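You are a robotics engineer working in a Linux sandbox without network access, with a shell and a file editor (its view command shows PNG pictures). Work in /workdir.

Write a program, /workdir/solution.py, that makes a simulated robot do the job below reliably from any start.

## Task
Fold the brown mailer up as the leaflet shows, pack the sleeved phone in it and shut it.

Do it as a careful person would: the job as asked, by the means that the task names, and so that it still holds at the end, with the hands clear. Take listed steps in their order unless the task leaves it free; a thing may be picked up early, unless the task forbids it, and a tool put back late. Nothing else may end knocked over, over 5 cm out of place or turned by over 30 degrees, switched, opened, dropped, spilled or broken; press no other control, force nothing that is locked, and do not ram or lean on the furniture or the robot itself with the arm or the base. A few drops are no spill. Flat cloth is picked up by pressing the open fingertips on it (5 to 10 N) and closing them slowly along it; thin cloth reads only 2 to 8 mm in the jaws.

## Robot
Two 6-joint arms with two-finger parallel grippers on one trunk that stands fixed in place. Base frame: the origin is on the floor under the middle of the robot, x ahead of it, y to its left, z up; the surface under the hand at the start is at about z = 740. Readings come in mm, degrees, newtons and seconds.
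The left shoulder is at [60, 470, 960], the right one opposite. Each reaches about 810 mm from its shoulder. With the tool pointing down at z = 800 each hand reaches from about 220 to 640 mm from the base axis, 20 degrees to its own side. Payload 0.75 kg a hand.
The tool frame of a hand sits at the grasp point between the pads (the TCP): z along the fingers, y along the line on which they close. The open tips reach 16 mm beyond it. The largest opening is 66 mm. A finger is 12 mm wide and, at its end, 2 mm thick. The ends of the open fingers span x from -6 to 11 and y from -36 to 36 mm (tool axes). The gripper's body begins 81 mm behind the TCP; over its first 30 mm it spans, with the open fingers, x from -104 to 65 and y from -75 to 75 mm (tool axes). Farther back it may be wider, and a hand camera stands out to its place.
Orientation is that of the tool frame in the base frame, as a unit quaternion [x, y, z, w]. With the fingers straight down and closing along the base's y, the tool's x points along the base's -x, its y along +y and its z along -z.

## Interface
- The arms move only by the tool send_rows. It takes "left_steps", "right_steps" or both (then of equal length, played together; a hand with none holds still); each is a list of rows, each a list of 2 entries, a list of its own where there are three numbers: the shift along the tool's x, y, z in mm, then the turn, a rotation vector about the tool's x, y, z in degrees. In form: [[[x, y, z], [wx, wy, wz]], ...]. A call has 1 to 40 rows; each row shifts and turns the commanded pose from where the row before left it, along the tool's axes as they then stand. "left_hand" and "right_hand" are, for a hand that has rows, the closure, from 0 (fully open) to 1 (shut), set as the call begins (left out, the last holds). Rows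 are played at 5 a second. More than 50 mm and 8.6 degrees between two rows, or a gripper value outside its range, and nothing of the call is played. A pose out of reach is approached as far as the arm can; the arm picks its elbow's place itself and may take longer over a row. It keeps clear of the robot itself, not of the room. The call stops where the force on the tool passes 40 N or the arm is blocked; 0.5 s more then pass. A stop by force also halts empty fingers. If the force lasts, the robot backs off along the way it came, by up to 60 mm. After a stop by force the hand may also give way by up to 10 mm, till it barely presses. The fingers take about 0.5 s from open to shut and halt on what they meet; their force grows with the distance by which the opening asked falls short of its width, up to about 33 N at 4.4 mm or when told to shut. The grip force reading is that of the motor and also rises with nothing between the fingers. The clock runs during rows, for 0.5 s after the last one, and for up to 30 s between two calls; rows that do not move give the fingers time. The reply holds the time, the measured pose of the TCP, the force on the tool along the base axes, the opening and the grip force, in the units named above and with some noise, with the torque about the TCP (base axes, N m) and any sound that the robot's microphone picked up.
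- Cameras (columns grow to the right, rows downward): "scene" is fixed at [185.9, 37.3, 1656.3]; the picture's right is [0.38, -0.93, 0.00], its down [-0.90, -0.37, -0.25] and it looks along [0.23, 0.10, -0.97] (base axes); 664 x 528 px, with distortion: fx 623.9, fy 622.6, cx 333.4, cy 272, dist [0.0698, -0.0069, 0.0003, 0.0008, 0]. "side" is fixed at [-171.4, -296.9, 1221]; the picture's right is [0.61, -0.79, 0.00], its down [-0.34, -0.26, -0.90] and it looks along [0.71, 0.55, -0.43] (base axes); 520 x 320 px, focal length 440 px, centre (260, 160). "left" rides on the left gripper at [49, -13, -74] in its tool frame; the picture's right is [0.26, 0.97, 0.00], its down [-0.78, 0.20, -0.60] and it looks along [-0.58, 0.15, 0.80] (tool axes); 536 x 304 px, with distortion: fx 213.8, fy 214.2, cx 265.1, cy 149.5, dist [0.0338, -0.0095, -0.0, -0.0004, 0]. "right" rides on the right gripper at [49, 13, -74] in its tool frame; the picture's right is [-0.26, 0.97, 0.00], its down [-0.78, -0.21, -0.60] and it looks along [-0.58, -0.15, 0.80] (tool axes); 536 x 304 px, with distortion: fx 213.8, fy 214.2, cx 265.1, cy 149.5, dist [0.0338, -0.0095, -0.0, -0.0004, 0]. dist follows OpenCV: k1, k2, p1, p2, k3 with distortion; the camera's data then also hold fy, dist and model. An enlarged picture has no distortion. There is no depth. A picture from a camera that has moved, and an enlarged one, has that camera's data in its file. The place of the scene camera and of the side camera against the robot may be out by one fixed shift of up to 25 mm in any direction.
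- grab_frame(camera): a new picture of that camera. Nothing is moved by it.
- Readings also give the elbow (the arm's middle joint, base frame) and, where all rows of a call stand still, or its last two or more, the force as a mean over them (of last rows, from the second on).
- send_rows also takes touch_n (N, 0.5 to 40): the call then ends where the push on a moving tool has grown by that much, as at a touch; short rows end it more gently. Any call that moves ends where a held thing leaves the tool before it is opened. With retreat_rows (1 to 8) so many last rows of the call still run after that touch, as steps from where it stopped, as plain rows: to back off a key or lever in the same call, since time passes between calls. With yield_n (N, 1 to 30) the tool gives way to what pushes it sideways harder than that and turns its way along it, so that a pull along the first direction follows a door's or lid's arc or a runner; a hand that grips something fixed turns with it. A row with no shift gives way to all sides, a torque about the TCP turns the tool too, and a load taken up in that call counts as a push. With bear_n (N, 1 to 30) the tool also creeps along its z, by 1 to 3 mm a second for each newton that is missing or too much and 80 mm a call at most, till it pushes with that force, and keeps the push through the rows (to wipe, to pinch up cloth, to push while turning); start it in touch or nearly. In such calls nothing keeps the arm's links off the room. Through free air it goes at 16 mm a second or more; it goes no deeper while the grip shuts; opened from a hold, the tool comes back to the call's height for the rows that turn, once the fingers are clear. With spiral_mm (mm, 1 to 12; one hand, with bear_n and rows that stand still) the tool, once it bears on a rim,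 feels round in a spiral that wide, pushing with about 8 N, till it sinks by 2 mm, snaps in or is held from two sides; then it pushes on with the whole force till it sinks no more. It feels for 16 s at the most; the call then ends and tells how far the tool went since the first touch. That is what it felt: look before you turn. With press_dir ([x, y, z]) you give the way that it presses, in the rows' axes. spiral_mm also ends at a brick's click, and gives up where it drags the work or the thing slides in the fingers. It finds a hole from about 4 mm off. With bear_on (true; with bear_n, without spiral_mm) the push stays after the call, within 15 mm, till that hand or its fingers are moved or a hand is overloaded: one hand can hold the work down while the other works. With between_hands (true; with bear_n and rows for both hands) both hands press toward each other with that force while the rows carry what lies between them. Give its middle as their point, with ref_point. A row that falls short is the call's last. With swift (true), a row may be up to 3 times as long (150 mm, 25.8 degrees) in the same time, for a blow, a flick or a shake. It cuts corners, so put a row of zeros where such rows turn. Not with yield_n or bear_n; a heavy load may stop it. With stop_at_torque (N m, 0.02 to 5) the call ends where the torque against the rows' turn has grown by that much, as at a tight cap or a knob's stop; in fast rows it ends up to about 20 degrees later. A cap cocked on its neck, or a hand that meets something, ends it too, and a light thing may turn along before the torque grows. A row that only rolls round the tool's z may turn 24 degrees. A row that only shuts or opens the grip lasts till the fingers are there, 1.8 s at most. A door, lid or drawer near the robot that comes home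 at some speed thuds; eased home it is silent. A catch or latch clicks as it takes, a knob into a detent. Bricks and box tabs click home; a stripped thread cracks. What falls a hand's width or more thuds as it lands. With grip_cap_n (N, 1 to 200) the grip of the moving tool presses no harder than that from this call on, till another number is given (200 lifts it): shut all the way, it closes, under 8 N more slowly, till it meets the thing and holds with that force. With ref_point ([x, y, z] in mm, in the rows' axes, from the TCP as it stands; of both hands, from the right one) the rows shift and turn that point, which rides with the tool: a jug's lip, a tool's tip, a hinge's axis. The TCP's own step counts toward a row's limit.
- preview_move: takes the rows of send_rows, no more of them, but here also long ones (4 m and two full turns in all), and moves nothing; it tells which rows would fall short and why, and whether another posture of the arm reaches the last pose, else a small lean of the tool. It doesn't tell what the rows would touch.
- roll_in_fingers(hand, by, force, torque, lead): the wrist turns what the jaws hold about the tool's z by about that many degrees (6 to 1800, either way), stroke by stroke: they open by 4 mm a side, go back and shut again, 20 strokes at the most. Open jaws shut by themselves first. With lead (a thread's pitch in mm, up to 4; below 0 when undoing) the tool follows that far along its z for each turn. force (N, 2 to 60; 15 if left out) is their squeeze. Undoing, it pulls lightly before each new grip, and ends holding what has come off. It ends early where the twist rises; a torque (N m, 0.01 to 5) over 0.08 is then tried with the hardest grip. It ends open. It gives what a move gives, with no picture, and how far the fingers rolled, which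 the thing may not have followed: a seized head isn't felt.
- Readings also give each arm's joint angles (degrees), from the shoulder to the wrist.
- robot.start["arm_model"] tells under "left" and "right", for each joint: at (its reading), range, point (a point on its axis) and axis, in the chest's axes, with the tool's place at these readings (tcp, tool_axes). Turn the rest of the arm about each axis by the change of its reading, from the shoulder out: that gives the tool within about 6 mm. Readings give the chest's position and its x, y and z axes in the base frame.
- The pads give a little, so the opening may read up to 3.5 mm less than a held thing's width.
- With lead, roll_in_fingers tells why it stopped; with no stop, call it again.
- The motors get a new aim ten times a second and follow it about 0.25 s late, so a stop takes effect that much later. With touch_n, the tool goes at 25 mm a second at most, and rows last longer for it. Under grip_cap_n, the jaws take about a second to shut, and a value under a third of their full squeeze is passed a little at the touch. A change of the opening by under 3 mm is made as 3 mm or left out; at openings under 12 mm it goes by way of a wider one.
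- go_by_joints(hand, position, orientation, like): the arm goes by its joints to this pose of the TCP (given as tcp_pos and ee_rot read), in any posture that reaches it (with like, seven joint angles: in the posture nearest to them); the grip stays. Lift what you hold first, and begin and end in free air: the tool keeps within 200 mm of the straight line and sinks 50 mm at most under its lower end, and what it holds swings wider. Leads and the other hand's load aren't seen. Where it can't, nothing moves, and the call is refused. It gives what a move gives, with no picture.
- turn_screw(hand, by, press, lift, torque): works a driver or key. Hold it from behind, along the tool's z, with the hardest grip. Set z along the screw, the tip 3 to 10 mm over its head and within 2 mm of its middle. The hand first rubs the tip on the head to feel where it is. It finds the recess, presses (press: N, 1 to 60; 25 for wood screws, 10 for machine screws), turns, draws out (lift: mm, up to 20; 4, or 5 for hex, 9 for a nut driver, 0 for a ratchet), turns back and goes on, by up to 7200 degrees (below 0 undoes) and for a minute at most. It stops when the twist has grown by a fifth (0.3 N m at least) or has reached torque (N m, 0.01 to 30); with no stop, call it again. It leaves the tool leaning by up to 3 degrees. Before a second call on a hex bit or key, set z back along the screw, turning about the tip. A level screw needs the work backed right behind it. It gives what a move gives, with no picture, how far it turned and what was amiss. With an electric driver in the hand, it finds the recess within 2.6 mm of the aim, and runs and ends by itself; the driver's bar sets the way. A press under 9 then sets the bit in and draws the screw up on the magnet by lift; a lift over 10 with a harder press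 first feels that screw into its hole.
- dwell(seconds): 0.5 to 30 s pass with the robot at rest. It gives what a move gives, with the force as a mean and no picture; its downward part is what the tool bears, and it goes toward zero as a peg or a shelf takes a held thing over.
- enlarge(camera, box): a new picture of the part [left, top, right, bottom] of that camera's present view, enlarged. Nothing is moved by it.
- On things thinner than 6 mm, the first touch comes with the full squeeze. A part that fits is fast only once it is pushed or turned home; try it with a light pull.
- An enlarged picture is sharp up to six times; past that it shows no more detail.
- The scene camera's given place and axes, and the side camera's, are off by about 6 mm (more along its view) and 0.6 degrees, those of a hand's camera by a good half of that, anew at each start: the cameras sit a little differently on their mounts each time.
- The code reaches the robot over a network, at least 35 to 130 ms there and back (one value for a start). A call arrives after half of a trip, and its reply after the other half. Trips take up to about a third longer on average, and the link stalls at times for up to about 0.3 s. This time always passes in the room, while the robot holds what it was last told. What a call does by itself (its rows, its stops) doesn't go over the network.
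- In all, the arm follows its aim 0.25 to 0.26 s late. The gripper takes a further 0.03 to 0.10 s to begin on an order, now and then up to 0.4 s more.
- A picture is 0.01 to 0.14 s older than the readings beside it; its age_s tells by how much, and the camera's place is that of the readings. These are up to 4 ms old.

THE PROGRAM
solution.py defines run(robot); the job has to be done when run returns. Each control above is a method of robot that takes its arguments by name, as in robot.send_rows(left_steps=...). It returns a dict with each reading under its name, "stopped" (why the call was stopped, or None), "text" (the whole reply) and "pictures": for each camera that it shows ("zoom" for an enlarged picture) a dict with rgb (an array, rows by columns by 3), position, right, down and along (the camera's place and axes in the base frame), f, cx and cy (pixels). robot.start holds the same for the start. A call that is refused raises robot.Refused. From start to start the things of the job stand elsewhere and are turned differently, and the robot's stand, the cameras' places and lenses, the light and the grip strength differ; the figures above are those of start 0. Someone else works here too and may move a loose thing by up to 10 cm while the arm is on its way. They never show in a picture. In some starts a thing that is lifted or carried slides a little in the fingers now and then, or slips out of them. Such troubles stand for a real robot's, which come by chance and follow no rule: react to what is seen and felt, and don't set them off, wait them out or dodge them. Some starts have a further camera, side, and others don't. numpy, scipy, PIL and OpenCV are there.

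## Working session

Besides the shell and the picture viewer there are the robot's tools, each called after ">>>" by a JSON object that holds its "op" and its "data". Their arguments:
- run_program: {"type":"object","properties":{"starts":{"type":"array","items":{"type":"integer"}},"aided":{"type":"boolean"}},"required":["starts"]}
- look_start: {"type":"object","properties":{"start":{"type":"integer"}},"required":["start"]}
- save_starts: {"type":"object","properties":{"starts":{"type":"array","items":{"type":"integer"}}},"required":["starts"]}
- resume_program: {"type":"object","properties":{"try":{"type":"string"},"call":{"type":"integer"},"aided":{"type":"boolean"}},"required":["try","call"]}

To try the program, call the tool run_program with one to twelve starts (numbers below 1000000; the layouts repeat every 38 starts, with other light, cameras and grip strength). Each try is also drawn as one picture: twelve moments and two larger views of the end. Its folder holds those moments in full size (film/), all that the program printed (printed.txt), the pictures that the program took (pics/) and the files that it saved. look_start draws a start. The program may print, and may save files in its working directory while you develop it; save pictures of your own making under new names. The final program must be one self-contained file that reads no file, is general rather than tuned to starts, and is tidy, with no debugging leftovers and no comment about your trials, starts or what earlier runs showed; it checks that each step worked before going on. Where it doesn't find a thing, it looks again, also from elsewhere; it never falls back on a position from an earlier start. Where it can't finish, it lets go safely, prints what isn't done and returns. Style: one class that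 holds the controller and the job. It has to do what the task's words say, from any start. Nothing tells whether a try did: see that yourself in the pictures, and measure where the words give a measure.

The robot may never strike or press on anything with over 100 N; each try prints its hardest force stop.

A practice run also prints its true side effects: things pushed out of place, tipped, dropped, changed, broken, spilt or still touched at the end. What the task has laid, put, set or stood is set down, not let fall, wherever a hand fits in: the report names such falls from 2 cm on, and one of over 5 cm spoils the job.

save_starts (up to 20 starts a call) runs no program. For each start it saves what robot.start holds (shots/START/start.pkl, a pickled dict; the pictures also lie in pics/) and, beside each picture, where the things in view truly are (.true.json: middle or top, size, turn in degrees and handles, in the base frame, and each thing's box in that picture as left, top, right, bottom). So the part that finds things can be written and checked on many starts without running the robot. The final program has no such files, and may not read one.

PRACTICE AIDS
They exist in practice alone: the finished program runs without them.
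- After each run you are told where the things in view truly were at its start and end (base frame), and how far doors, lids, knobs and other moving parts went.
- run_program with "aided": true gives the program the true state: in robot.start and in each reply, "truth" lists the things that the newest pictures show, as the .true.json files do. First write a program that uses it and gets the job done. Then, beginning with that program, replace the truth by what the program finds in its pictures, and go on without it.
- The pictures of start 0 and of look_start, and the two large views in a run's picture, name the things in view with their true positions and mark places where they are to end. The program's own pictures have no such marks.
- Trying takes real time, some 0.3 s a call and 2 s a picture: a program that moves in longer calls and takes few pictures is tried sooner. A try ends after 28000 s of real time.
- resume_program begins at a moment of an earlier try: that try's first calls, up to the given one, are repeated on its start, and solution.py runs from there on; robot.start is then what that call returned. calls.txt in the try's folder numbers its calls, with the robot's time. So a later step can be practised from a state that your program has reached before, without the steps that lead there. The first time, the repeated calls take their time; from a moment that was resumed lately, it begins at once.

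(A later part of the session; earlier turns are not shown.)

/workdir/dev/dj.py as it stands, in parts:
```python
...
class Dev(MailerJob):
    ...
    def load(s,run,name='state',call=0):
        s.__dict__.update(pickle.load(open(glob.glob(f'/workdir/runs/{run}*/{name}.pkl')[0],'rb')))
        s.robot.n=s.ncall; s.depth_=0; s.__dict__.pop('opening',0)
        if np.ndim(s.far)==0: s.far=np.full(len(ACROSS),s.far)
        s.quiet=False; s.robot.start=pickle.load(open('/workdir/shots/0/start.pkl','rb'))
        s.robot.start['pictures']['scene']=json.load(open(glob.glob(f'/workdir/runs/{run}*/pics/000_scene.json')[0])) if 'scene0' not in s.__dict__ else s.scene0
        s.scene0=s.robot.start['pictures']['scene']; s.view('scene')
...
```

```bash
cd /workdir/dev; time python3 rr.py 131_start314; cd ../runs/131_start314; grep -n "LOOK\|left side" out.txt | sed -n '12,50p' | cut -c1-170; awk '/STEP latch the left side wall 0/,0' trace.txt | cut -c1-150 | sed -n '1,75p'
```

```text
['STEP lay the blank ready 1', 'STEP lay the blank ready 2', 'STEP lay the blank ready 3', 'STEP latch the left side wall 1', 'STEP latch the left side wall 2', 'STEP latch the left side wall 3', 'STEP latch the left side wall 4', 'STEP latch the left side wall 5', 'STEP latch the left side wall 6', 'STEP latch the left side wall 7', 'NOT DONE could not latch the left side wall'] 202
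1394 calls; differing 0 []
40:LOOK12 0.98 [345.  38.] -90.3  front 85
41:LOOK13 0.98 [345.  44.] -90.6  Router 2 Rtop -21 Rinner 32
42:LOOK14 0.97 [345.  45.] -90.6  Router 0 Rinner 12
43:LOOK15 0.97 [347.  40.] -90.8  Router 50 Rtop 54 Rinner 20
44:LOOK16 0.97 [347.  40.] -90.7  Router 50 Rinner 20
46:LOOK17 0.98 [348.  38.] -90.6  Router 90 Rtop 97 Rinner 69 Rbe 83
48:LOOK18 0.99 [348.  38.] -90.7  
49:STEP latch the left side wall 0
50:STEP raise the left side wall 0
51:STEP lift the left side flap 0
53:LOOK19 0.98 [350.   2.] -89.9  
54:LOOK20 0.98 [350.  -4.] -90.0  Louter -1 Ltop 10 Linner 2
55:LOOK21 0.97 [350.  -3.] -90.0  Louter -0 Linner 12
56:LOOK22 0.98 [350.  -2.] -89.8  Louter 52 Ltop 38 Linner 37
57:LOOK23 0.98 [350.  -2.] -89.8  Louter 52 Linner 20
58:LOOK24 0.97 [348. -11.] -88.7  Louter 43 Ltop 80 Linner 33
59:LOOK25 0.98 [348. -11.] -88.7  Louter 44 Linner 64
60:latch the left side wall: once more
61:STEP latch the left side wall 1
62:STEP raise the left side wall 0
63:LOOK26 0.97 [349. -10.] -88.2  Louter 41 Ltop 68 Linner 39
64:LOOK27 0.97 [349. -10.] -88.2  Louter 41 Linner 55
66:latch the left side wall: stopped in row 3 (left hand): the force on the tool passed its limit at 40 N (the readings are from after the stop); the commanded pose is no
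67:LOOK28 0.92 [348. -30.] -87.1  Louter 101 Ltop 58 Linner 192
68:latch the left side wall: once more
69:STEP latch the left side wall 2
71:LOOK29 0.91 [348.  -0.] -90.1  
72:latch the left side wall: the double wall did not close
73:LOOK30 0.97 [351. -24.] -89.7  Louter 13 Ltop 90 Linner 17
74:LOOK31 0.88 [350. -24.] -89.6  Louter 16 Linner 101
75:latch the left side wall: once more
76:STEP latch the left side wall 3
77:STEP raise the left side wall 0
79:LOOK32 0.90 [347.  -2.] -90.3  
80:LOOK33 0.95 [347.  -0.] -90.4  Louter 15 Ltop -3 Linner 80
81:LOOK34 0.95 [347.  -0.] -90.4  Louter 14 Linner 69
82:latch the left side wall: a joint of the left arm would pass its range
83:LOOK35 0.95 [347.  -7.] -88.4  Louter 11 Ltop 40 Linner 40
84:LOOK36 0.95 [347.  -7.] -88.4  Louter 15 Linner 76
682 STEP latch the left side wall 0
682 STEP raise the left side wall 0
682 STEP lift the left side flap 0
682 STEP move the mailer 0
688 gripped pt [ 32.  -56.   20.2] err [ 2.  -0.8 -5.2] w 2.1 g 17.6 F [-3.   2.7  5.4] oF [-0.5 -0.5 -0.4] {}
697 LOOK 19
697 DUMP l19 697
703 pressed pt [-141.1   -7.9    2.6] err [-0.  -0.1 -0.3] w 53.0 g 0.4 F [ 4.1  2.4 24.5] oF [ 1.8 -1.2  1.2] {}
707 pinched pt [-144.4   -9.6    2.2] err [ 0.3 -1.7 -0.3] w 45.8 g 9.2 F [-5.1 -1.9 16.2] oF [-0.3 -1.1  0.5] {}
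708 lifted pt [-144.1   -9.3    2.5] err [-3.1 -1.3 -0.4] w 45.6 g 8.5 F [-10.7  -5.4  22.1] oF [ 0.7 -0.3  0.5] {}
709 lifted pt [-143.5   -9.2    3.1] err [-2.1 -1.2  0.2] w 45.0 g 8.0 F [-12.7  -8.3  25.5] oF [ 0.5 -0.1  0. ] {}
711 lifted pt [-143.3   -8.9    3.2] err [-1.8 -1.  -0.1] w 44.5 g 8.4 F [-14.2  -7.6  26.8] oF [ 0.7 -0.7  1. ] {}
712 held pt [-142.7   -8.8    3.2] err [-1.1 -1.  -0.1] w 44.2 g 9.7 F [-11.7  -6.5  27.3] oF [ 0.5 -0.7 -0.2] {}
722 LOOK 20
722 DUMP l20 722
725 LOOK 21
725 DUMP l21 725
737 bend pt [-207.1  -14.2    7.6] err [ 0.9 -0.3 -1.4] w 30.0 g 0.0 F [-2.5 -2.8  3.3] oF [ 1.6  0.4 16.4] {}
738 bend pt [-194.   -14.2    6.1] err [ 0.  -0.3 -1.3] w 30.0 g 0.0 F [-2.1 -3.6  3.1] oF [ 1.4 -0.8 16.9] {}
739 bend pt [-183.5  -15.     3.9] err [-0.7 -1.3 -1.8] w 30.2 g 0.6 F [-4.2 -3.5  2.6] oF [ 2.2 -0.1 17.3] {}
739 under pt [-183.5  -15.     3.9] err [-0.7 -1.3 -1.8] w 30.2 g 0.6 F [-4.2 -3.5  2.6] oF [ 2.2 -0.1 17.3] {}
740 bend pt [-145.   -14.8   58.4] err [ 1.  -0.8  0.3] w 30.2 g 0.6 F [-3.  -0.3 -3.2] oF [ 2.  -0.3 16.4] {}
741 bend pt [-93.8 -15.9  77.4] err [ 2.6 -2.5 -0.7] w 30.2 g 0.0 F [-4.9 -2.9  2. ] oF [ 1.7  0.4 16.8] {}
742 bend pt [-69.  -14.5  66.8] err [ 0.5 -2.4 -0.4] w 29.6 g 0.1 F [-4.9 -4.5  5.7] oF [ 2.4  0.8 15.9] {}
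743 bend pt [-62.5 -13.9  41.2] err [-0.1 -2.1 -3.7] w 29.6 g 0.1 F [-2.2 -2.6  4.7] oF [ 1.6  0.2 16.5] {}
744 there pt [-63.6 -13.7  42.1] err [-1.8 -1.9 -5.2] w 29.8 g 0.0 F [-1.7 -0.6 -1.9] oF [ 1.4  0.7 16.7] {}
745 bend pt [-78.7 -14.6  56.9] err [-0.2 -0.2 -3.2] w 29.2 g 0.1 F [1.7 2.7 8.6] oF [ 1.5 -0.2 16.1] {}
746 bend pt [-79.6 -14.3  57.4] err [ 0.1  1.4 -2.3] w 29.1 g 0.0 F [2.3 3.  8.6] oF [ 1.  -0.1 17.1] {}
747 borne pt [-78.9 -14.6  56.8] err [ 0.2  0.1 -1.3] w 27.3 g 0.1 F [ 1.8  6.2 25.1] oF [ 0.3  0.8 15.8] {}
748 held pt [-79.2 -15.1  56.6] err [-0.2 -0.2 -1.7] w 26.7 g 0.0 F [ 0.6  4.6 27.5] oF [ 0.7  1.2 16.5] {}
752 off pt [-135.3  -13.5  102.3] err [-0.6  0.4 -1.6] w 30.0 g 0.1 F [ 4.1  3.1 -3.8] oF [ 0.5 -0.2 17.1] {}
765 LOOK 22
765 DUMP l22 765
768 LOOK 23
768 DUMP l23 768
779 bend pt [-88.1  -8.6  58.2] err [-0.8 -0.5 -0.8] w 48.0 g 0.0 F [-4.9 -3.5  1. ] oF [-0.  -0.5 13.9] {}
780 bend pt [-75.5  -8.3  47.4] err [-3.1 -0.8 -1.9] w 47.8 g 0.1 F [-6.5 -3.1  6. ] oF [-0.4  0.4 14.5] {}
781 bend pt [-63.7  -5.6  45.1] err [0.  1.8 5. ] w 48.2 g 0.8 F [-8.9 -4.9 15.6] oF [-0.9  0.4 14.6] {}
782 roll 205 pt [-63.9  -5.6  44.7] err [0.8 2.4 5.8] w 33.5 g 1.0 F [-7.7 -4.6 13.1] oF [ 0.3  0.6 14.7] {}
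783 roll 218 pt [-61.9  -5.5  44.3] err [ 3.2  2.4 11.2] w 32.4 g 5.9 F [-9.9 -6.3 17.4] oF [-1.6  0.8 13.4] {}
784 roll 232 pt [-58.8  -5.2  43.6] err [ 5.6  2.8 19.8] w 32.5 g 6.3 F [-14.8 -11.5  25.7] oF [-1.2  2.1 13.1] {}
785 roll 245 pt [-56.4  -5.   41.6] err [11.3  3.  26.5] w 28.9 g 8.6 F [-11.9  -9.7  27.5] oF [-1.6  1.1 13.7] {}
786 leant pt [-70.7  -5.3  41.3] err [18.8  2.7 27.3] w 29.0 g 8.4 F [-3.6 -6.2 21.6] oF [-2.   0.1 14.8] {}
787 pinched pt [-70.8  -5.2  40.9] err [18.7  2.8 26.9] w 28.3 g 15.1 F [-1.6 -5.6 21.8] oF [-1.4  1.4 13.6] {}
788 rocked pt [-80.7  -4.7  32. ] err [ 8.6  3.3 16. ] w 11.4 g 8.7 F [5.6 1.7 1. ] oF [-1.2 -0.1 10. ] {}
789 back pt [-80.4  -4.5  31.2] err [ 9.5  3.5 16.2] w 11.2 g 16.7 F [-4.1 -3.5 15.2] oF [-2.4  0.9 13. ] {}
790 pulled pt [-80.1  -5.4  25.4] err [ 9.8  2.6 10.4] w 12.1 g 13.3 F [ 9.5  4.4 19.8] oF [-2.5  1.1 12.5] {}
791 pulled pt [-79.9  -7.4  21.3] err [10.   0.6  6.3] w 12.9 g 10.1 F [10.9  3.8 15.5] oF [-4.5  2.7 11.2] {}
792 opened pt [-83.1 -10.4  11.8] err [-3.1 -3.  -9.5] w 25.9 g 0.0 F [-1.5 -0.7 -0.2] oF [-2.2  0.8 14.5] {}
799 pressed pt [-86.9  -5.   47.2] err [-0.8  0.1 -1.1] w 0.0 g 25.8 F [ 4.2  5.4 23.5] oF [-3.6  2.1 11.4] {}
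801 seated pt [-86.1  -6.5  64.6] err [-0.  -1.5 -1.7] w 0.0 g 26.0 F [-1.4 -0.5 -4.7] oF [-2.1  0.7 13.9] {}
807 pressed pt [-86.9  16.2  47.8] err [-0.3  0.1 -0.5] w 0.0 g 25.8 F [ 4.3  2.6 24.5] oF [-3.9  1.7 11.8] {}
809 seated pt [-87.3  16.2  64.6] err [-0.7  0.1 -1.7] w 0.0 g 25.3 F [ 0.1 -0.9 -4.5] oF [-1.1 -0.2 13.6] {}
816 pressed pt [-86.5 -27.3  47. ] err [-0.8 -0.3 -0.3] w 0.0 g 26.3 F [ 5.2  2.3 26.1] oF [-3.   0.1 11. ] {}
818 seated pt [-85.3 -27.7  63.9] err [ 0.3 -0.6 -1.4] w 0.0 g 25.8 F [-0.9 -0.9 -3.7] oF [-0.6  0.  13.9] {}
829 LOOK 24
829 DUMP l24 829
832 LOOK 25
832 DUMP l25 832
832 STEP latch the left side wall 1
832 STEP raise the left side wall 0
844 bend pt [-126.6  -14.8   51.9] err [-1.4 -0.9 -1.1] w 29.9 g 0.1 F [-4.3 -4.2  3. ] oF [-0.4  0.7 17.2] {}
845 bend pt [-110.   -14.7   49.3] err [-0.3 -1.3 -1.8] w 29.9 g 0.1 F [-4.7 -3.6  1.6] oF [ 0.7  0.1 16.7] {}
846 bend pt [-99.9 -13.3  48.6] err [-0.5 -0.3 -1.4] w 29.9 g 0.0 F [-5.1 -3.   3.1] oF [ 0.1  0.6 17.2] {}
846 under pt [-99.9 -13.3  48.6] err [-0.5 -0.3 -1.4] w 29.9 g 0.0 F [-5.1 -3.   3.1] oF [ 0.1  0.6 17.2] {}
847 bend pt [-90.4 -11.8  48.6] err [-2.4  2.1  1.7] w 29.5 g 0.0 F [-11.4  -3.4  13.3] oF [-0.4  1.1 16.4] {}
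848 bend pt [-77.1 -10.3  47.4] err [-1.3  5.2  6.2] w 29.2 g 0.1 F [-9.7 -4.3 16. ] oF [ 1.   0.8 16.4] {}
849 bend pt [-69.4 -10.1  46.7] err [ 0.2  8.1 13.6] w 28.9 g 0.1 F [-13.2  -5.3  21.4] oF [ 0.5  1.6 16.5] {}
850 bend pt [-60.9 -10.2  45.5] err [ 5.4 10.7 23.4] w 28.2 g 0.1 F [-12.6  -6.   26.8] oF [-0.2  0.2 16.8] {}
851 there pt [-61.7 -10.5  45.8] err [ 8.7 13.2 23.6] w 28.1 g 0.1 F [11.1 10.1  9.5] oF [ 0.2 -0.7 17.1] {}
852 bend pt [-83.2 -11.   59.9] err [-0.2  8.7 11.3] w 29.8 g 0.1 F [1.1 6.5 3.6] oF [ 1.9 -0.3 18.6] {}
853 bend pt [-79.9 -11.1  57.9] err [-0.2 11.3  8.3] w 28.6 g 0.0 F [ 0.5  8.8 14.4] oF [ 0.7 -1.6 16.4] {}
854 borne pt [-80.  -11.2  57.7] err [-0.6  0.2 -1.1] w 26.7 g 0.0 F [ 0.9  6.4 28.3] oF [-0.8  1.1 14.6] {}
855 held pt [-80.4 -11.7  57.6] err [-1.1 -0.1 -1.2] w 26.5 g 0.1 F [ 2.9  5.5 25.9] oF [-0.  -0.1 16.5] {}
859 off pt [-128.5  -13.9   73.4] err [ 1.   0.1 -1.5] w 29.9 g 0.0 F [ 4.4  2.7 -4.9] oF [ 0.5  0.6 16.9] {}
real	3m22.563s
user	3m36.629s
sys	0m1.425s
```

```bash
cd /workdir/runs/131_start314; sed -n '18,40p' out.txt | cut -c1-150; ls pics | grep png | awk -F_ '$1>=690 && $1<=835' | tr '\n' ' '; python3 - <<'EOF'
import cv2,numpy as np,glob
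def im(n):
    f=glob.glob(f'pics/{n}_*.png')[0]; i=cv2.imread(f)
    if 'scene' in f: i=i[190:420,190:480]
    return cv2.resize(i,(600,470),interpolation=cv2.INTER_CUBIC)
cv2.imwrite('/workdir/v.png',np.vstack([np.hstack([im(n) for n in r]) for r in ((766,767,768),(830,831,832))]))
EOF
```

```text
STEP raise the front wall 0
LOOK3 0.99 [348.   5.] 0.3  front 87 Lfe -10 Rfe -11
STEP lift the back wall 0
LOOK4 0.97 [349.   5.] 0.3  back 46
STEP raise the back wall 0
STEP move the mailer 0
LOOK5 0.92 [320.  70.] -90.2  front 85
LOOK6 0.97 [313.  71.] -87.8  back 91 Lbe -19 Rbe -19
STEP fold the right back ear 0
STEP move the mailer 0
LOOK7 0.98 [368.  17.] -90.1  
LOOK8 0.98 [371.  15.] -90.1  back 85 Rbe 85
STEP fold the right front ear 0
LOOK9 0.99 [374.  12.] -90.1  front 79 Rfe 86
STEP fold the left back ear 0
LOOK10 0.98 [376.  12.] -90.3  Lbe 89
STEP fold the left front ear 0
LOOK11 0.99 [377.  14.] -90.2  Lfe 90
STEP latch the right side wall 0
STEP raise the right side wall 0
STEP lift the right side flap 0
STEP move the mailer 0
LOOK12 0.98 [345.  38.] -90.3  front 85
709_scene.png 710_zoom.png 711_zoom.png 714_scene.png 723_scene.png 724_zoom.png 725_zoom.png 729_scene.png 738_scene.png 739_zoom.png 740_zoom.png 743_scene.png 763_scene.png 764_zoom.png 765_zoom.png 766_scene.png 767_zoom.png 768_zoom.png 771_scene.png 807_scene.png 808_zoom.png 809_zoom.png 810_scene.png 811_zoom.png 812_zoom.png 815_scene.png Traceback (most recent call last):
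  File "<stdin>", line 6, in <module>
  File "<stdin>", line 3, in im
IndexError: list index out of range
```

View /workdir/v.png

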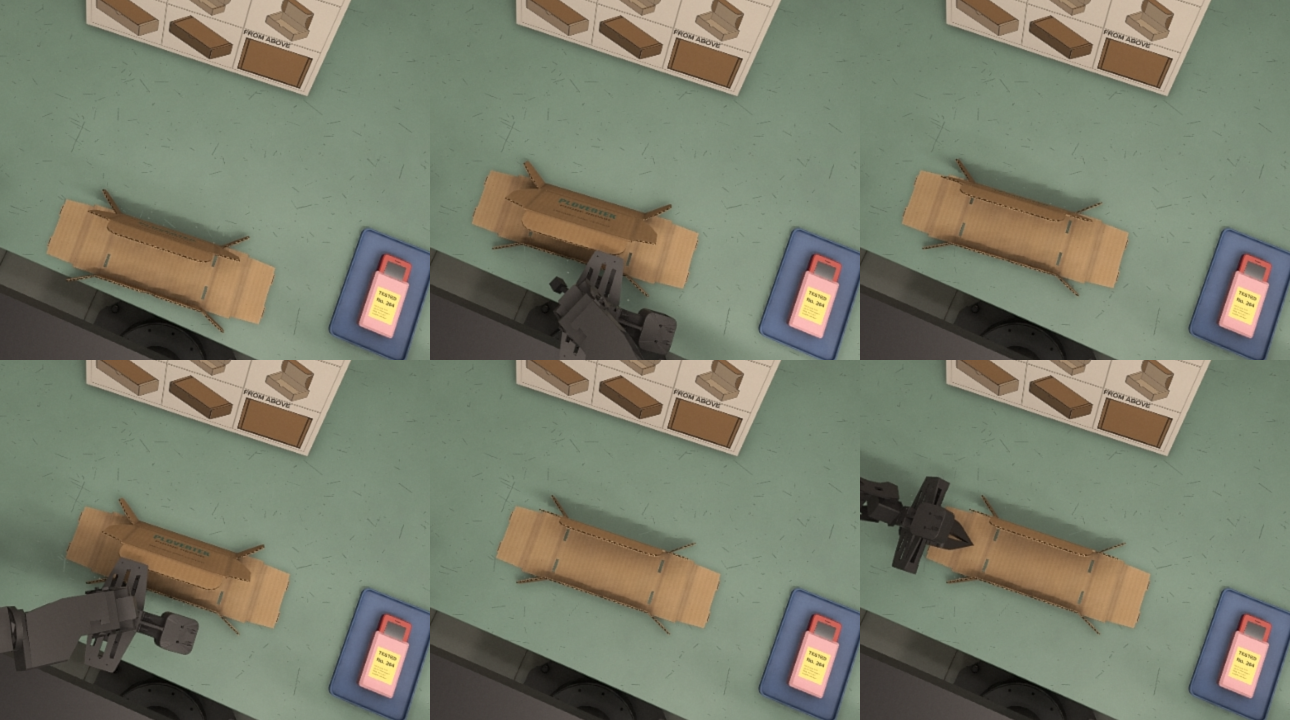

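```bash
cd /workdir/dev; cat > pic.py <<'EOF'
"""python3 pic.py RUN n n n ... : montage of the pictures of these calls from rec.pk"""
import sys,pickle,glob,cv2,numpy as np
f=open(glob.glob('/workdir/runs/'+sys.argv[1]+'*')[0]+'/rec.pk','rb'); pickle.load(f); want=[int(a) for a in sys.argv[2:]]; ims={}
for i in range(1,max(want)+1):
    n,k,r=pickle.load(f)
    if i in want:
        key=k['camera'] if n=='grab_frame' else 'zoom'; im=r['pictures'][key]['rgb'][...,::-1]
        if key=='scene': im=im[190:430,170:480]
        ims[i]=cv2.resize(im,(560,440),interpolation=cv2.INTER_CUBIC)
L=[ims[i] for i in want]; L+=[L[0]*0]*(-len(L)%3)
cv2.imwrite('/workdir/v.png',np.vstack([np.hstack(L[i:i+3]) for i in range(0,len(L),3)]))
EOF
python3 pic.py 131_start314 766 767 768 830 831 832
```

```text
(no output)
```

View /workdir/v.png

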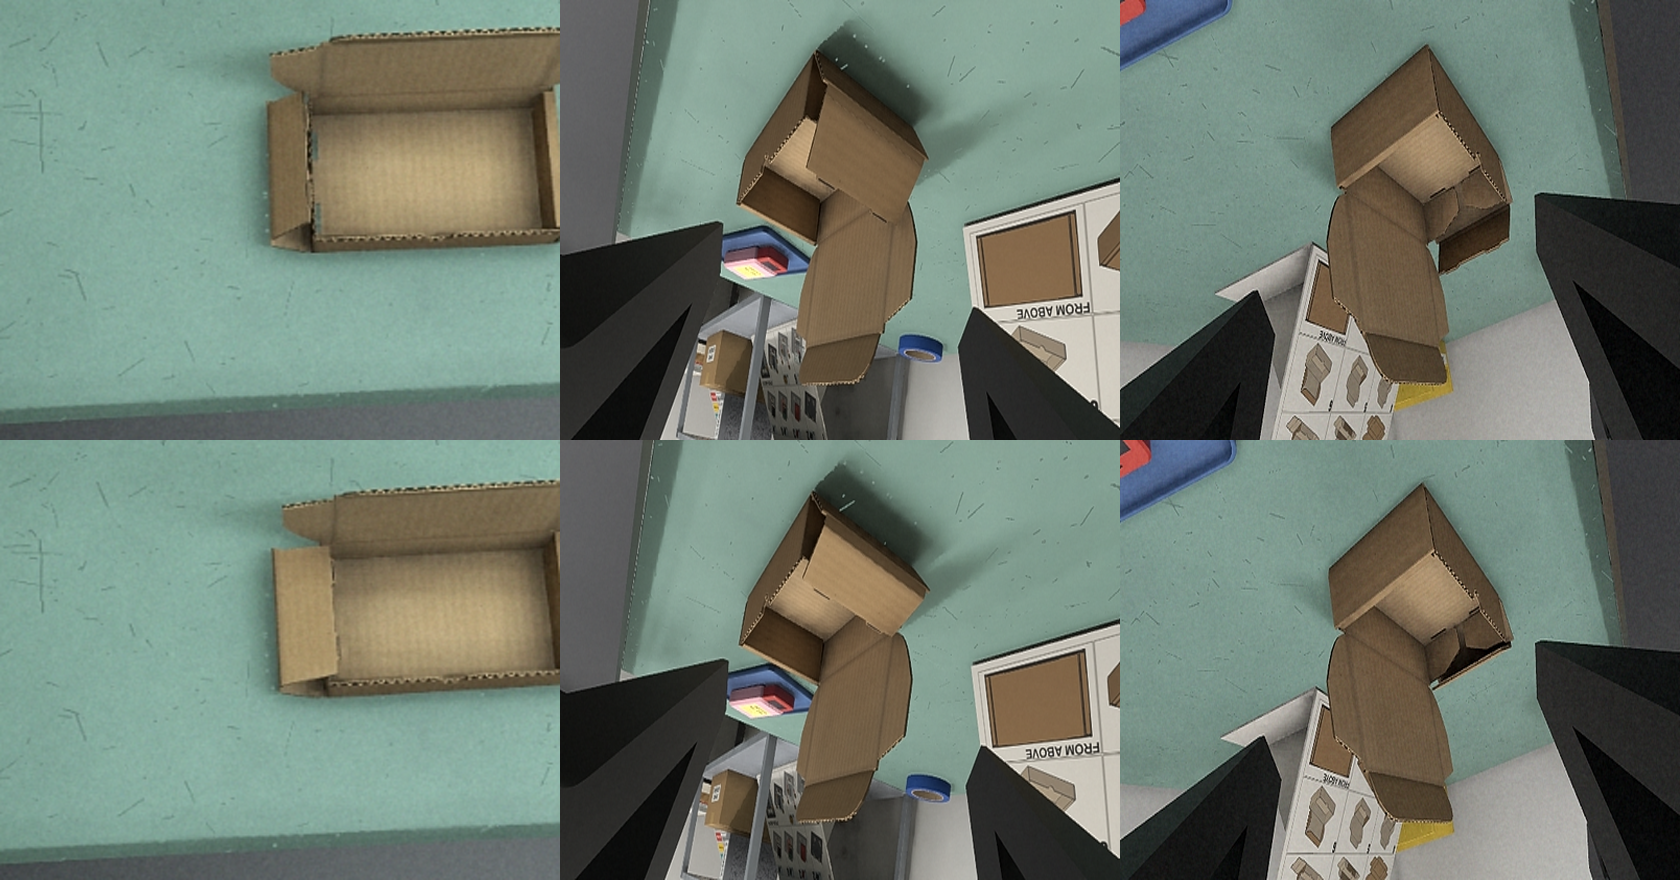

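```bash
cd /workdir/dev; cat > rolls.py <<'EOF'
import sys,pickle,glob,numpy as np
from scipy.spatial.transform import Rotation as Ro
for d in sorted(sum([glob.glob('/workdir/runs/'+a+'*') for a in sys.argv[1:]],[])):
    try: f=open(d+'/rec.pk','rb')
    except: continue
    pickle.load(f); C=[]
    try:
        while 1:
            n,k,r=pickle.load(f); r.pop('pictures',0); C.append((n,k,r))
    except EOFError: pass
    for i,(n,k,r) in enumerate(C):
        for h in('left','right'):
            if abs(k.get(h+'_hand',9)-(1-48/66))<1e-6:
                S=[c for c in C[i:i+16] if h+'_steps' in c[1]][3:12]
                def tip(r):
                    R=Ro.from_quat(r[h+'_ee_rot']).as_matrix(); return max((np.array(r[h+'_tcp_pos'])+R@[3.5,s*r[h+'_opening']/2,16] for s in(1,-1)),key=lambda p:p[1]*(1 if h=='right' else -1))
                z0=tip(S[0][2]); sg=1 if h=='right' else -1
                print(d[-12:],i,h[0],' | '.join(f"{sg*(tip(c[2])-z0)[1]:3.0f},{(tip(c[2])-z0)[2]:3.0f} F{c[2][h+'_ft_force'][2]:3.0f}" for c in S[1:8]),'w',S[-1][2][h+'_opening'])
EOF
python3 rolls.py 131_ 108_ 112_ | cut -c1-150
```

```text
108_start153 458 r  -6,  3 F  2 |  35,  3 F  1 |  62,  3 F  2 |  79,  3 F  2 |  81,  3 F  2 |  37,  3 F -3 |  32, 47 F -3 w 23.9
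108_start153 518 l -10,  7 F  2 |  31, 15 F  1 |  60, 15 F  2 |  77, 13 F  1 |  79, 14 F  0 |  33, 14 F -3 |  29, 58 F -3 w 23.7
108_start153 626 r  19, -6 F  2 |  31,-18 F  3 |  40,-24 F  6 |  37,-28 F  3 |  36,-33 F  6 |  36,-41 F  6 |  31,-48 F  6 w 24.4
108_start153 767 l  18, -6 F  3 |  31,-18 F  4 |  39,-24 F  6 |  40,-27 F  4 |  40,-33 F  4 |  42,-44 F  5 |  39,-54 F  4 w 23.5
108_start161 446 r  -2,  3 F  2 |  37,  7 F  2 |  61,  6 F  2 |  81,  4 F  2 |  81,  5 F  2 |  39,  3 F -4 |  33, 46 F -3 w 24.0
108_start161 506 l  -5,  7 F  2 |  33, 10 F  1 |  58,  9 F  2 |  76,  7 F  2 |  76,  7 F  2 |  34,  8 F -4 |  26, 53 F -3 w 23.8
108_start161 614 r  19, -6 F  2 |  33,-17 F  3 |  42,-24 F  6 |  41,-27 F  3 |  42,-34 F  4 |  43,-41 F  5 |  39,-49 F  6 w 23.5
108_start161 755 l  18, -6 F  3 |  27,-15 F  5 |  40,-19 F 10 |  39,-19 F  9 |  43,-19 F 15 |  47,-21 F 20 |  46,-22 F 25 w 21.3
108_start163 451 r -13,  4 F  2 |  21,  6 F  2 |  53,  5 F  2 |  73,  5 F  1 |  75,  5 F  2 |  31,  5 F -3 |  26, 48 F -3 w 24.0
108_start163 511 l -18,  6 F  0 |  15, 14 F  2 |  48, 17 F  2 |  69, 15 F  2 |  71, 16 F  2 |  27, 16 F -3 |  23, 60 F -3 w 24.0
108_start163 618 r  19, -7 F  3 |  29,-16 F  3 |  38,-25 F  5 |  37,-28 F  3 |  36,-32 F  6 |  37,-42 F  6 |  34,-50 F  5 w 24.9
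108_start163 756 l  18, -7 F  3 |  32,-14 F  3 |  40,-23 F  5 |  41,-25 F  3 |  43,-33 F  4 |  45,-44 F  3 |  42,-54 F  3 w 24.1
108_start223 447 r  -2,  5 F  2 |  36,  9 F  1 |  60,  8 F  1 |  78,  6 F  1 |  79,  7 F  0 |  36,  6 F -3 |  30, 51 F -3 w 23.8
108_start223 507 l  -9,  8 F  1 |  29, 16 F  1 |  57, 16 F  1 |  76, 14 F  1 |  77, 14 F  1 |  32, 15 F -3 |  26, 59 F -3 w 24.0
108_start223 614 r  19, -6 F  2 |  32,-17 F  4 |  42,-23 F  7 |  42,-28 F  2 |  42,-33 F  5 |  44,-41 F  6 |  41,-50 F  5 w 22.5
108_start223 752 l  19, -5 F  3 |  31,-17 F  4 |  40,-22 F  9 |  41,-24 F  5 |  42,-33 F  3 |  45,-44 F  3 |  44,-52 F  3 w 22.8
112_start230 375 r  -7,  5 F  2 |  30,  8 F  1 |  59, 10 F  1 |  77,  7 F  2 |  77,  7 F  2 |  34,  7 F -3 |  29, 51 F -3 w 23.7
112_start230 435 l  -8,  7 F  2 |  30, 12 F  2 |  55, 11 F  1 |  74,  7 F  2 |  76,  8 F  2 |  33, 11 F -3 |  26, 54 F -3 w 24.0
112_start230 542 r  19, -8 F  2 |  29,-16 F  5 |  39,-21 F  8 |  38,-23 F  5 |  38,-25 F  7 |  39,-25 F 17 |  39,-44 F  4 w 25.2
112_start230 681 l  20, -6 F  3 |  29,-16 F  6 |  40,-20 F  9 |  41,-21 F 10 |  39,-31 F  1 |  40,-30 F  3 |  42,-41 F  4 w 27.0
112_start231 446 r -14,  3 F  2 |  18,  9 F  2 |  49, 11 F  1 |  71,  9 F  1 |  73, 10 F  1 |  30,  9 F -3 |  22, 53 F -3 w 24.0
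112_start231 506 l -16,  6 F  1 |  17, 14 F  3 |  49, 15 F  0 |  71, 14 F  2 |  72, 14 F  1 |  30, 15 F -4 |  22, 58 F -3 w 24.0
112_start231 614 r  18, -6 F  2 |  30,-16 F  3 |  39,-24 F  6 |  38,-27 F  3 |  38,-33 F  5 |  39,-43 F  7 |  35,-51 F  2 w 25.6
112_start231 753 l  21, -4 F  2 |  33,-15 F  5 |  43,-24 F  5 |  43,-26 F  3 |  45,-31 F  5 |  46,-42 F  4 |  45,-52 F  2 w 23.6
112_start232 399 r   2,  4 F  3 |  35,  9 F  2 |  62,  7 F  2 |  81,  6 F  2 |  82,  6 F  1 |  38,  7 F -3 |  33, 52 F -3 w 23.9
112_start232 459 l  -5,  8 F  3 |  34, 11 F  2 |  60, 10 F  2 |  78,  9 F  1 |  79, 10 F  1 |  35, 11 F -3 |  30, 54 F -3 w 23.9
112_start232 565 r  20, -6 F  3 |  31,-16 F  3 |  40,-22 F  6 |  40,-25 F  4 |  41,-31 F  4 |  43,-42 F  4 |  40,-52 F  4 w 22.9
112_start232 704 l  18, -5 F  3 |  31,-15 F  3 |  40,-23 F  4 |  39,-24 F  4 |  41,-28 F  5 |  40,-41 F  5 |  37,-49 F  3 w 23.1
112_start233 446 r -11,  6 F  1 |  27,  8 F  1 |  58,  9 F  1 |  76,  7 F  2 |  75,  7 F  2 |  32,  7 F -4 |  26, 51 F -3 w 24.1
112_start233 506 l -11,  6 F  1 |  25, 15 F  1 |  57, 15 F  2 |  74, 12 F  2 |  77, 13 F  2 |  32, 14 F -3 |  27, 58 F -2 w 24.1
112_start233 615 r  17, -5 F  2 |  32,-17 F  3 |  40,-24 F  6 |  39,-29 F  3 |  38,-33 F  6 |  40,-42 F  6 |  36,-50 F  7 w 23.8
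112_start233 780 l  20,  2 F  2 |  32, -3 F  2 |  47, -8 F  3 |  48, -9 F  3 |  55,-19 F  4 |  55,-38 F  3 |  54,-47 F  3 w 22.9
112_start234 424 r  -3,  3 F  2 |  36,  5 F  2 |  62,  4 F  1 |  79,  4 F  2 |  79,  4 F  2 |  38,  5 F -3 |  32, 48 F -3 w 23.9
112_start234 484 l  -4,  8 F  4 |  33, 15 F  2 |  60, 15 F  2 |  80, 12 F  2 |  82, 13 F  2 |  35, 13 F -4 |  31, 57 F -4 w 23.9
112_start234 590 r  20, -3 F  2 |  33,-16 F  4 |  41,-24 F  4 |  42,-25 F  2 |  42,-30 F  4 |  44,-40 F  5 |  40,-47 F  6 w 23.6
112_start234 752 l  14, -6 F  2 |  25,-15 F  8 |  35,-19 F 14 |  36,-20 F 10 |  39,-22 F 14 |  37,-43 F  3 |  36,-51 F  3 w 23.6
112_start235 401 r -18,  1 F  0 |  14,  3 F  3 |  50,  5 F  2 |  69,  5 F  2 |  71,  4 F  2 |  28,  1 F -4 |  21, 47 F -3 w 24.1
112_start235 461 l -17,  5 F  2 |  14, 13 F  3 |  46, 18 F  1 |  69, 13 F  2 |  71, 15 F  1 |  27, 13 F -4 |  19, 59 F -4 w 23.8
112_start235 569 r  20, -6 F  2 |  28,-15 F  4 |  40,-21 F  7 |  38,-25 F  4 |  37,-30 F  4 |  39,-41 F  5 |  34,-49 F  6 w 24.1
112_start235 707 l  21, -5 F  2 |  34,-16 F  4 |  42,-23 F  7 |  42,-26 F  6 |  43,-32 F  2 |  43,-34 F  5 |  45,-47 F  4 w 25.4
112_start238 428 r  -4,  3 F  2 |  34,  7 F  2 |  61,  7 F  2 |  77,  6 F  0 |  79,  6 F  0 |  35,  7 F -3 |  30, 49 F -4 w 23.9
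112_start238 488 l  -4, 10 F  3 |  35, 16 F  0 |  60, 15 F  1 |  78, 12 F  2 |  79, 13 F  2 |  36, 15 F -4 |  30, 59 F -3 w 23.9
112_start238 595 r  18, -5 F  3 |  29,-15 F  3 |  38,-22 F  6 |  38,-24 F  4 |  38,-31 F  3 |  39,-39 F  5 |  35,-47 F  5 w 23.0
112_start238 734 l  18, -5 F  3 |  31,-11 F  3 |  38,-19 F  4 |  40,-21 F  4 |  44,-26 F  6 |  44,-41 F  5 |  43,-50 F  4 w 22.7
131_start305 407 r  -3,  0 F  2 |  36,  4 F  2 |  63,  2 F  1 |  79,  1 F  2 |  81,  2 F  2 |  38,  1 F -3 |  33, 46 F -4 w 24.1
131_start305 467 l  -3,  6 F  1 |  34, 13 F  2 |  62, 16 F  2 |  80, 12 F  2 |  81, 12 F  1 |  37, 12 F -3 |  32, 56 F -2 w 23.8
131_start305 624 r  17, -8 F  3 |  30,-17 F  4 |  38,-24 F  6 |  36,-28 F  2 |  35,-32 F  6 |  36,-41 F  6 |  31,-46 F  7 w 23.5
131_start305 771 l  20, -5 F  3 |  33,-17 F  5 |  41,-22 F 11 |  42,-26 F  8 |  43,-34 F  0 |  43,-35 F  4 |  42,-46 F  3 w 27.4
131_start306 377 r  -4,  5 F  3 |  34, 11 F  1 |  62, 10 F  2 |  80,  8 F  2 |  80, 10 F  1 |  36,  9 F -2 |  32, 53 F -3 w 23.5
131_start306 437 l  -4,  9 F  2 |  33, 15 F  2 |  56, 12 F  2 |  76, 11 F  2 |  77, 11 F  1 |  34, 12 F -4 |  27, 57 F -2 w 23.8
131_start306 549 r  19, -7 F  2 |  28,-17 F  3 |  40,-24 F  7 |  37,-27 F  7 |  37,-29 F 12 |  37,-41 F  1 |  37,-45 F  4 w 26.0
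131_start306 695 l  20, -6 F  4 |  31,-16 F  4 |  41,-20 F 10 |  40,-23 F  9 |  42,-32 F  2 |  42,-33 F  3 |  41,-43 F  4 w 26.6
131_start307 451 r -13,  3 F  1 |  19,  8 F  1 |  52, 10 F  2 |  74,  8 F  1 |  75,  9 F  2 |  31,  8 F -3 |  26, 53 F -3 w 24.0
131_start307 511 l -14,  6 F  1 |  18, 15 F  1 |  51, 16 F  2 |  72, 13 F  2 |  74, 14 F  2 |  29, 15 F -3 |  23, 59 F -3 w 23.9
131_start307 623 r  19, -6 F  3 |  30,-16 F  5 |  40,-22 F  6 |  38,-29 F  4 |  39,-34 F  4 |  40,-43 F  4 |  36,-52 F  5 w 23.8
131_start307 769 l  20, -5 F  3 |  35,-17 F  3 |  40,-21 F  9 |  44,-26 F  3 |  43,-33 F  3 |  45,-43 F  2 |  44,-51 F  4 w 23.4
131_start308 402 r  -3,  3 F  2 |  35,  7 F  1 |  60,  5 F  1 |  79,  5 F  2 |  80,  5 F  2 |  36,  7 F -3 |  31, 50 F -3 w 24.0
131_start308 462 l  -6, 11 F  3 |  33, 15 F  1 |  58, 15 F  1 |  77, 13 F  2 |  79, 13 F  2 |  34, 15 F -3 |  29, 59 F -2 w 23.6
131_start308 575 r  20, -5 F  2 |  36,-18 F  3 |  43,-24 F  5 |  41,-30 F  0 |  42,-30 F  5 |  43,-36 F  4 |  43,-42 F  1 w 30.3
131_start308 709 l  20, -6 F  2 |  31,-16 F  5 |  43,-22 F  9 |  41,-22 F  9 |  39,-33 F  0 |  38,-34 F  4 |  39,-44 F  3 w 27.0
131_start309 430 r -10,  6 F  1 |  28,  9 F  2 |  59,  9 F  1 |  77,  7 F  2 |  77,  7 F  2 |  34,  7 F -3 |  29, 52 F -3 w 23.6
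131_start309 490 l -13,  6 F  2 |  24, 14 F  2 |  55, 15 F  1 |  73, 12 F  2 |  75, 13 F  1 |  30, 13 F -3 |  25, 57 F -4 w 23.6
131_start309 604 r  19, -6 F  3 |  32,-18 F  3 |  41,-24 F  6 |  39,-28 F  4 |  39,-33 F  6 |  40,-42 F  7 |  36,-50 F  8 w 23.6
131_start309 749 l  19, -5 F  2 |  31,-18 F  7 |  42,-23 F  8 |  41,-25 F  7 |  43,-28 F 13 |  43,-44 F  1 |  41,-46 F  4 w 27.0
131_start310 449 r -12,  2 F  2 |  23,  4 F  2 |  54,  3 F  1 |  72,  2 F  2 |  74,  2 F  1 |  32,  3 F -2 |  26, 48 F -3 w 24.0
131_start310 509 l -14,  5 F  2 |  20, 12 F  2 |  52, 13 F  2 |  74, 12 F  2 |  75, 12 F  2 |  30, 11 F -3 |  25, 56 F -4 w 24.0
131_start310 621 r  18, -5 F  2 |  32,-16 F  5 |  42,-22 F  7 |  41,-27 F  1 |  40,-29 F  2 |  40,-34 F  4 |  41,-43 F  4 w 26.8
131_start310 766 l  19, -6 F  3 |  32,-16 F  7 |  42,-21 F 12 |  40,-27 F  1 |  40,-27 F  7 |  40,-36 F  4 |  39,-48 F  2 w 27.1
131_start311 427 r -17,  1 F  2 |  19,  2 F  2 |  51,  3 F  2 |  73,  4 F  2 |  73,  4 F  1 |  29,  2 F -4 |  25, 46 F -2 w 23.8
131_start311 487 l -18,  6 F  1 |  14, 13 F  3 |  47, 16 F  1 |  70, 14 F  1 |  71, 15 F  1 |  26, 14 F -4 |  22, 58 F -4 w 23.8
131_start311 600 r  19, -6 F  2 |  32,-17 F  4 |  43,-25 F  5 |  39,-29 F  3 |  38,-34 F  4 |  38,-43 F  6 |  35,-51 F  4 w 25.1
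131_start311 745 l  19, -5 F  3 |  33,-16 F  4 |  41,-21 F 10 |  41,-27 F  4 |  42,-33 F  4 |  44,-45 F  3 |  43,-54 F  2 w 21.9
131_start312 448 r  -1,  2 F  2 |  34,  2 F  1 |  59,  1 F  0 |  77, -0 F  1 |  78,  0 F  2 |  36,  1 F -4 |  31, 46 F -3 w 24.1
131_start312 508 l  -6,  9 F  2 |  31, 14 F  2 |  59, 14 F  1 |  77, 10 F  3 |  80, 12 F  2 |  33, 12 F -3 |  28, 56 F -3 w 23.8
131_start312 622 r  18, -5 F  3 |  33,-17 F  4 |  40,-26 F  4 |  40,-28 F  3 |  39,-31 F  6 |  39,-38 F  6 |  35,-44 F  0 w 26.7
131_start312 767 l  19, -6 F  2 |  32,-16 F  6 |  41,-20 F 12 |  41,-22 F 10 |  43,-29 F  1 |  43,-31 F  5 |  42,-45 F  3 w 27.5
131_start313 426 r  -1,  6 F  2 |  34,  9 F  2 |  61,  8 F  2 |  79,  8 F  2 |  80,  7 F  1 |  37,  8 F -3 |  30, 52 F -3 w 24.0
131_start313 486 l  -2,  5 F  2 |  34, 10 F  3 |  61,  9 F  2 |  79,  6 F  2 |  79,  6 F  1 |  36,  7 F -4 |  29, 52 F -3 w 24.0
131_start313 627 r  19, -5 F  2 |  32,-17 F  3 |  42,-24 F  6 |  41,-26 F  6 |  42,-31 F  4 |  45,-41 F  4 |  41,-48 F  7 w 22.1
131_start313 801 l  19, -6 F  2 |  27,-15 F  6 |  38,-21 F  9 |  37,-24 F  5 |  38,-30 F  4 |  40,-39 F  4 |  37,-45 F  4 w 22.8
131_start314 453 r   1,  4 F  1 |  35,  6 F  2 |  63,  7 F  1 |  82,  5 F  2 |  81,  5 F  2 |  39,  7 F -1 |  33, 50 F -3 w 24.1
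131_start314 513 l  -1, 10 F  3 |  34, 18 F  1 |  61, 16 F  1 |  80, 13 F  2 |  82, 13 F  2 |  39, 15 F -3 |  33, 60 F -3 w 23.9
131_start314 628 r  20, -5 F  3 |  32,-16 F  4 |  42,-23 F  6 |  42,-27 F  3 |  41,-32 F  4 |  43,-40 F  4 |  39,-47 F  5 w 22.8
131_start314 774 l  19, -4 F  1 |  32,-15 F  6 |  44,-17 F 16 |  44,-17 F 13 |  47,-18 F 17 |  51,-18 F 26 |  54,-21 F 28 w 29.0
131_start314 882 l  11, -4 F  5 |  19, -3 F 15 |  26, -3 F 22 |  30, -3 F 15 |  41, -3 F 19 |  50, -5 F 29 |  52, -4 F  7 w 28.6
131_start314 1023 l -12, 37 F -4 | -105,106 F -3 w 65.9
131_start314 1091 l  18,  9 F  2 |  35,  8 F  3 |  46,  8 F 10 |  49,  8 F  9 |  65, -2 F  3 |  79,-14 F  4 |  79,-20 F  5 w 0.0
131_start314 1218 l -13, 39 F -3 | -105,109 F -4 w 65.9
131_start314 1284 l -13, 39 F -4 | -106,107 F -4 w 65.9
131_start314 1351 l  22, 10 F  1 |  39,  9 F  1 |  51,  4 F  5 |  55,  4 F  3 |  69, -2 F  3 |  82,-13 F  4 |  82,-19 F  6 w 5.3
131_start334 405 r  -8,  6 F  2 |  31,  7 F  2 |  59,  8 F  2 |  77,  7 F  2 |  76,  7 F  2 |  34,  5 F -4 |  29, 50 F -3 w 23.8
131_start334 465 l  -9,  9 F  2 |  26, 15 F  2 |  59, 16 F  2 |  77, 13 F  1 |  78, 14 F  2 |  33, 15 F -3 |  27, 58 F -3 w 23.4
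131_start334 606 r  18, -6 F  2 |  30,-18 F  5 |  40,-24 F  8 |  39,-29 F  2 |  39,-29 F  5 |  37,-37 F  4 |  40,-46 F  4 w 26.6
131_start334 753 l  20, -5 F  3 |  34,-16 F  4 |  42,-22 F  8 |  43,-23 F  7 |  44,-31 F  2 |  44,-31 F  3 |  44,-44 F  2 w 26.9
131_start340 425 r -13,  2 F  1 |  19,  5 F  2 |  52,  5 F  2 |  73,  5 F  1 |  74,  5 F  2 |  30,  3 F -3 |  25, 47 F -3 w 24.1
131_start340 485 l -16,  5 F  2 |  13, 12 F  2 |  48, 15 F  3 |  70, 14 F  3 |  72, 15 F  1 |  26, 12 F -4 |  21, 57 F -2 w 23.9
131_start340 599 r  20, -6 F  2 |  35,-19 F  4 |  41,-27 F  6 |  41,-31 F  5 |  40,-35 F  6 |  41,-43 F  6 |  38,-52 F  3 w 24.1
131_start340 744 l  18, -5 F  4 |  31,-17 F  6 |  41,-21 F 10 |  41,-22 F  9 |  43,-26 F 14 |  41,-45 F  2 |  42,-45 F  1 w 30.4
```

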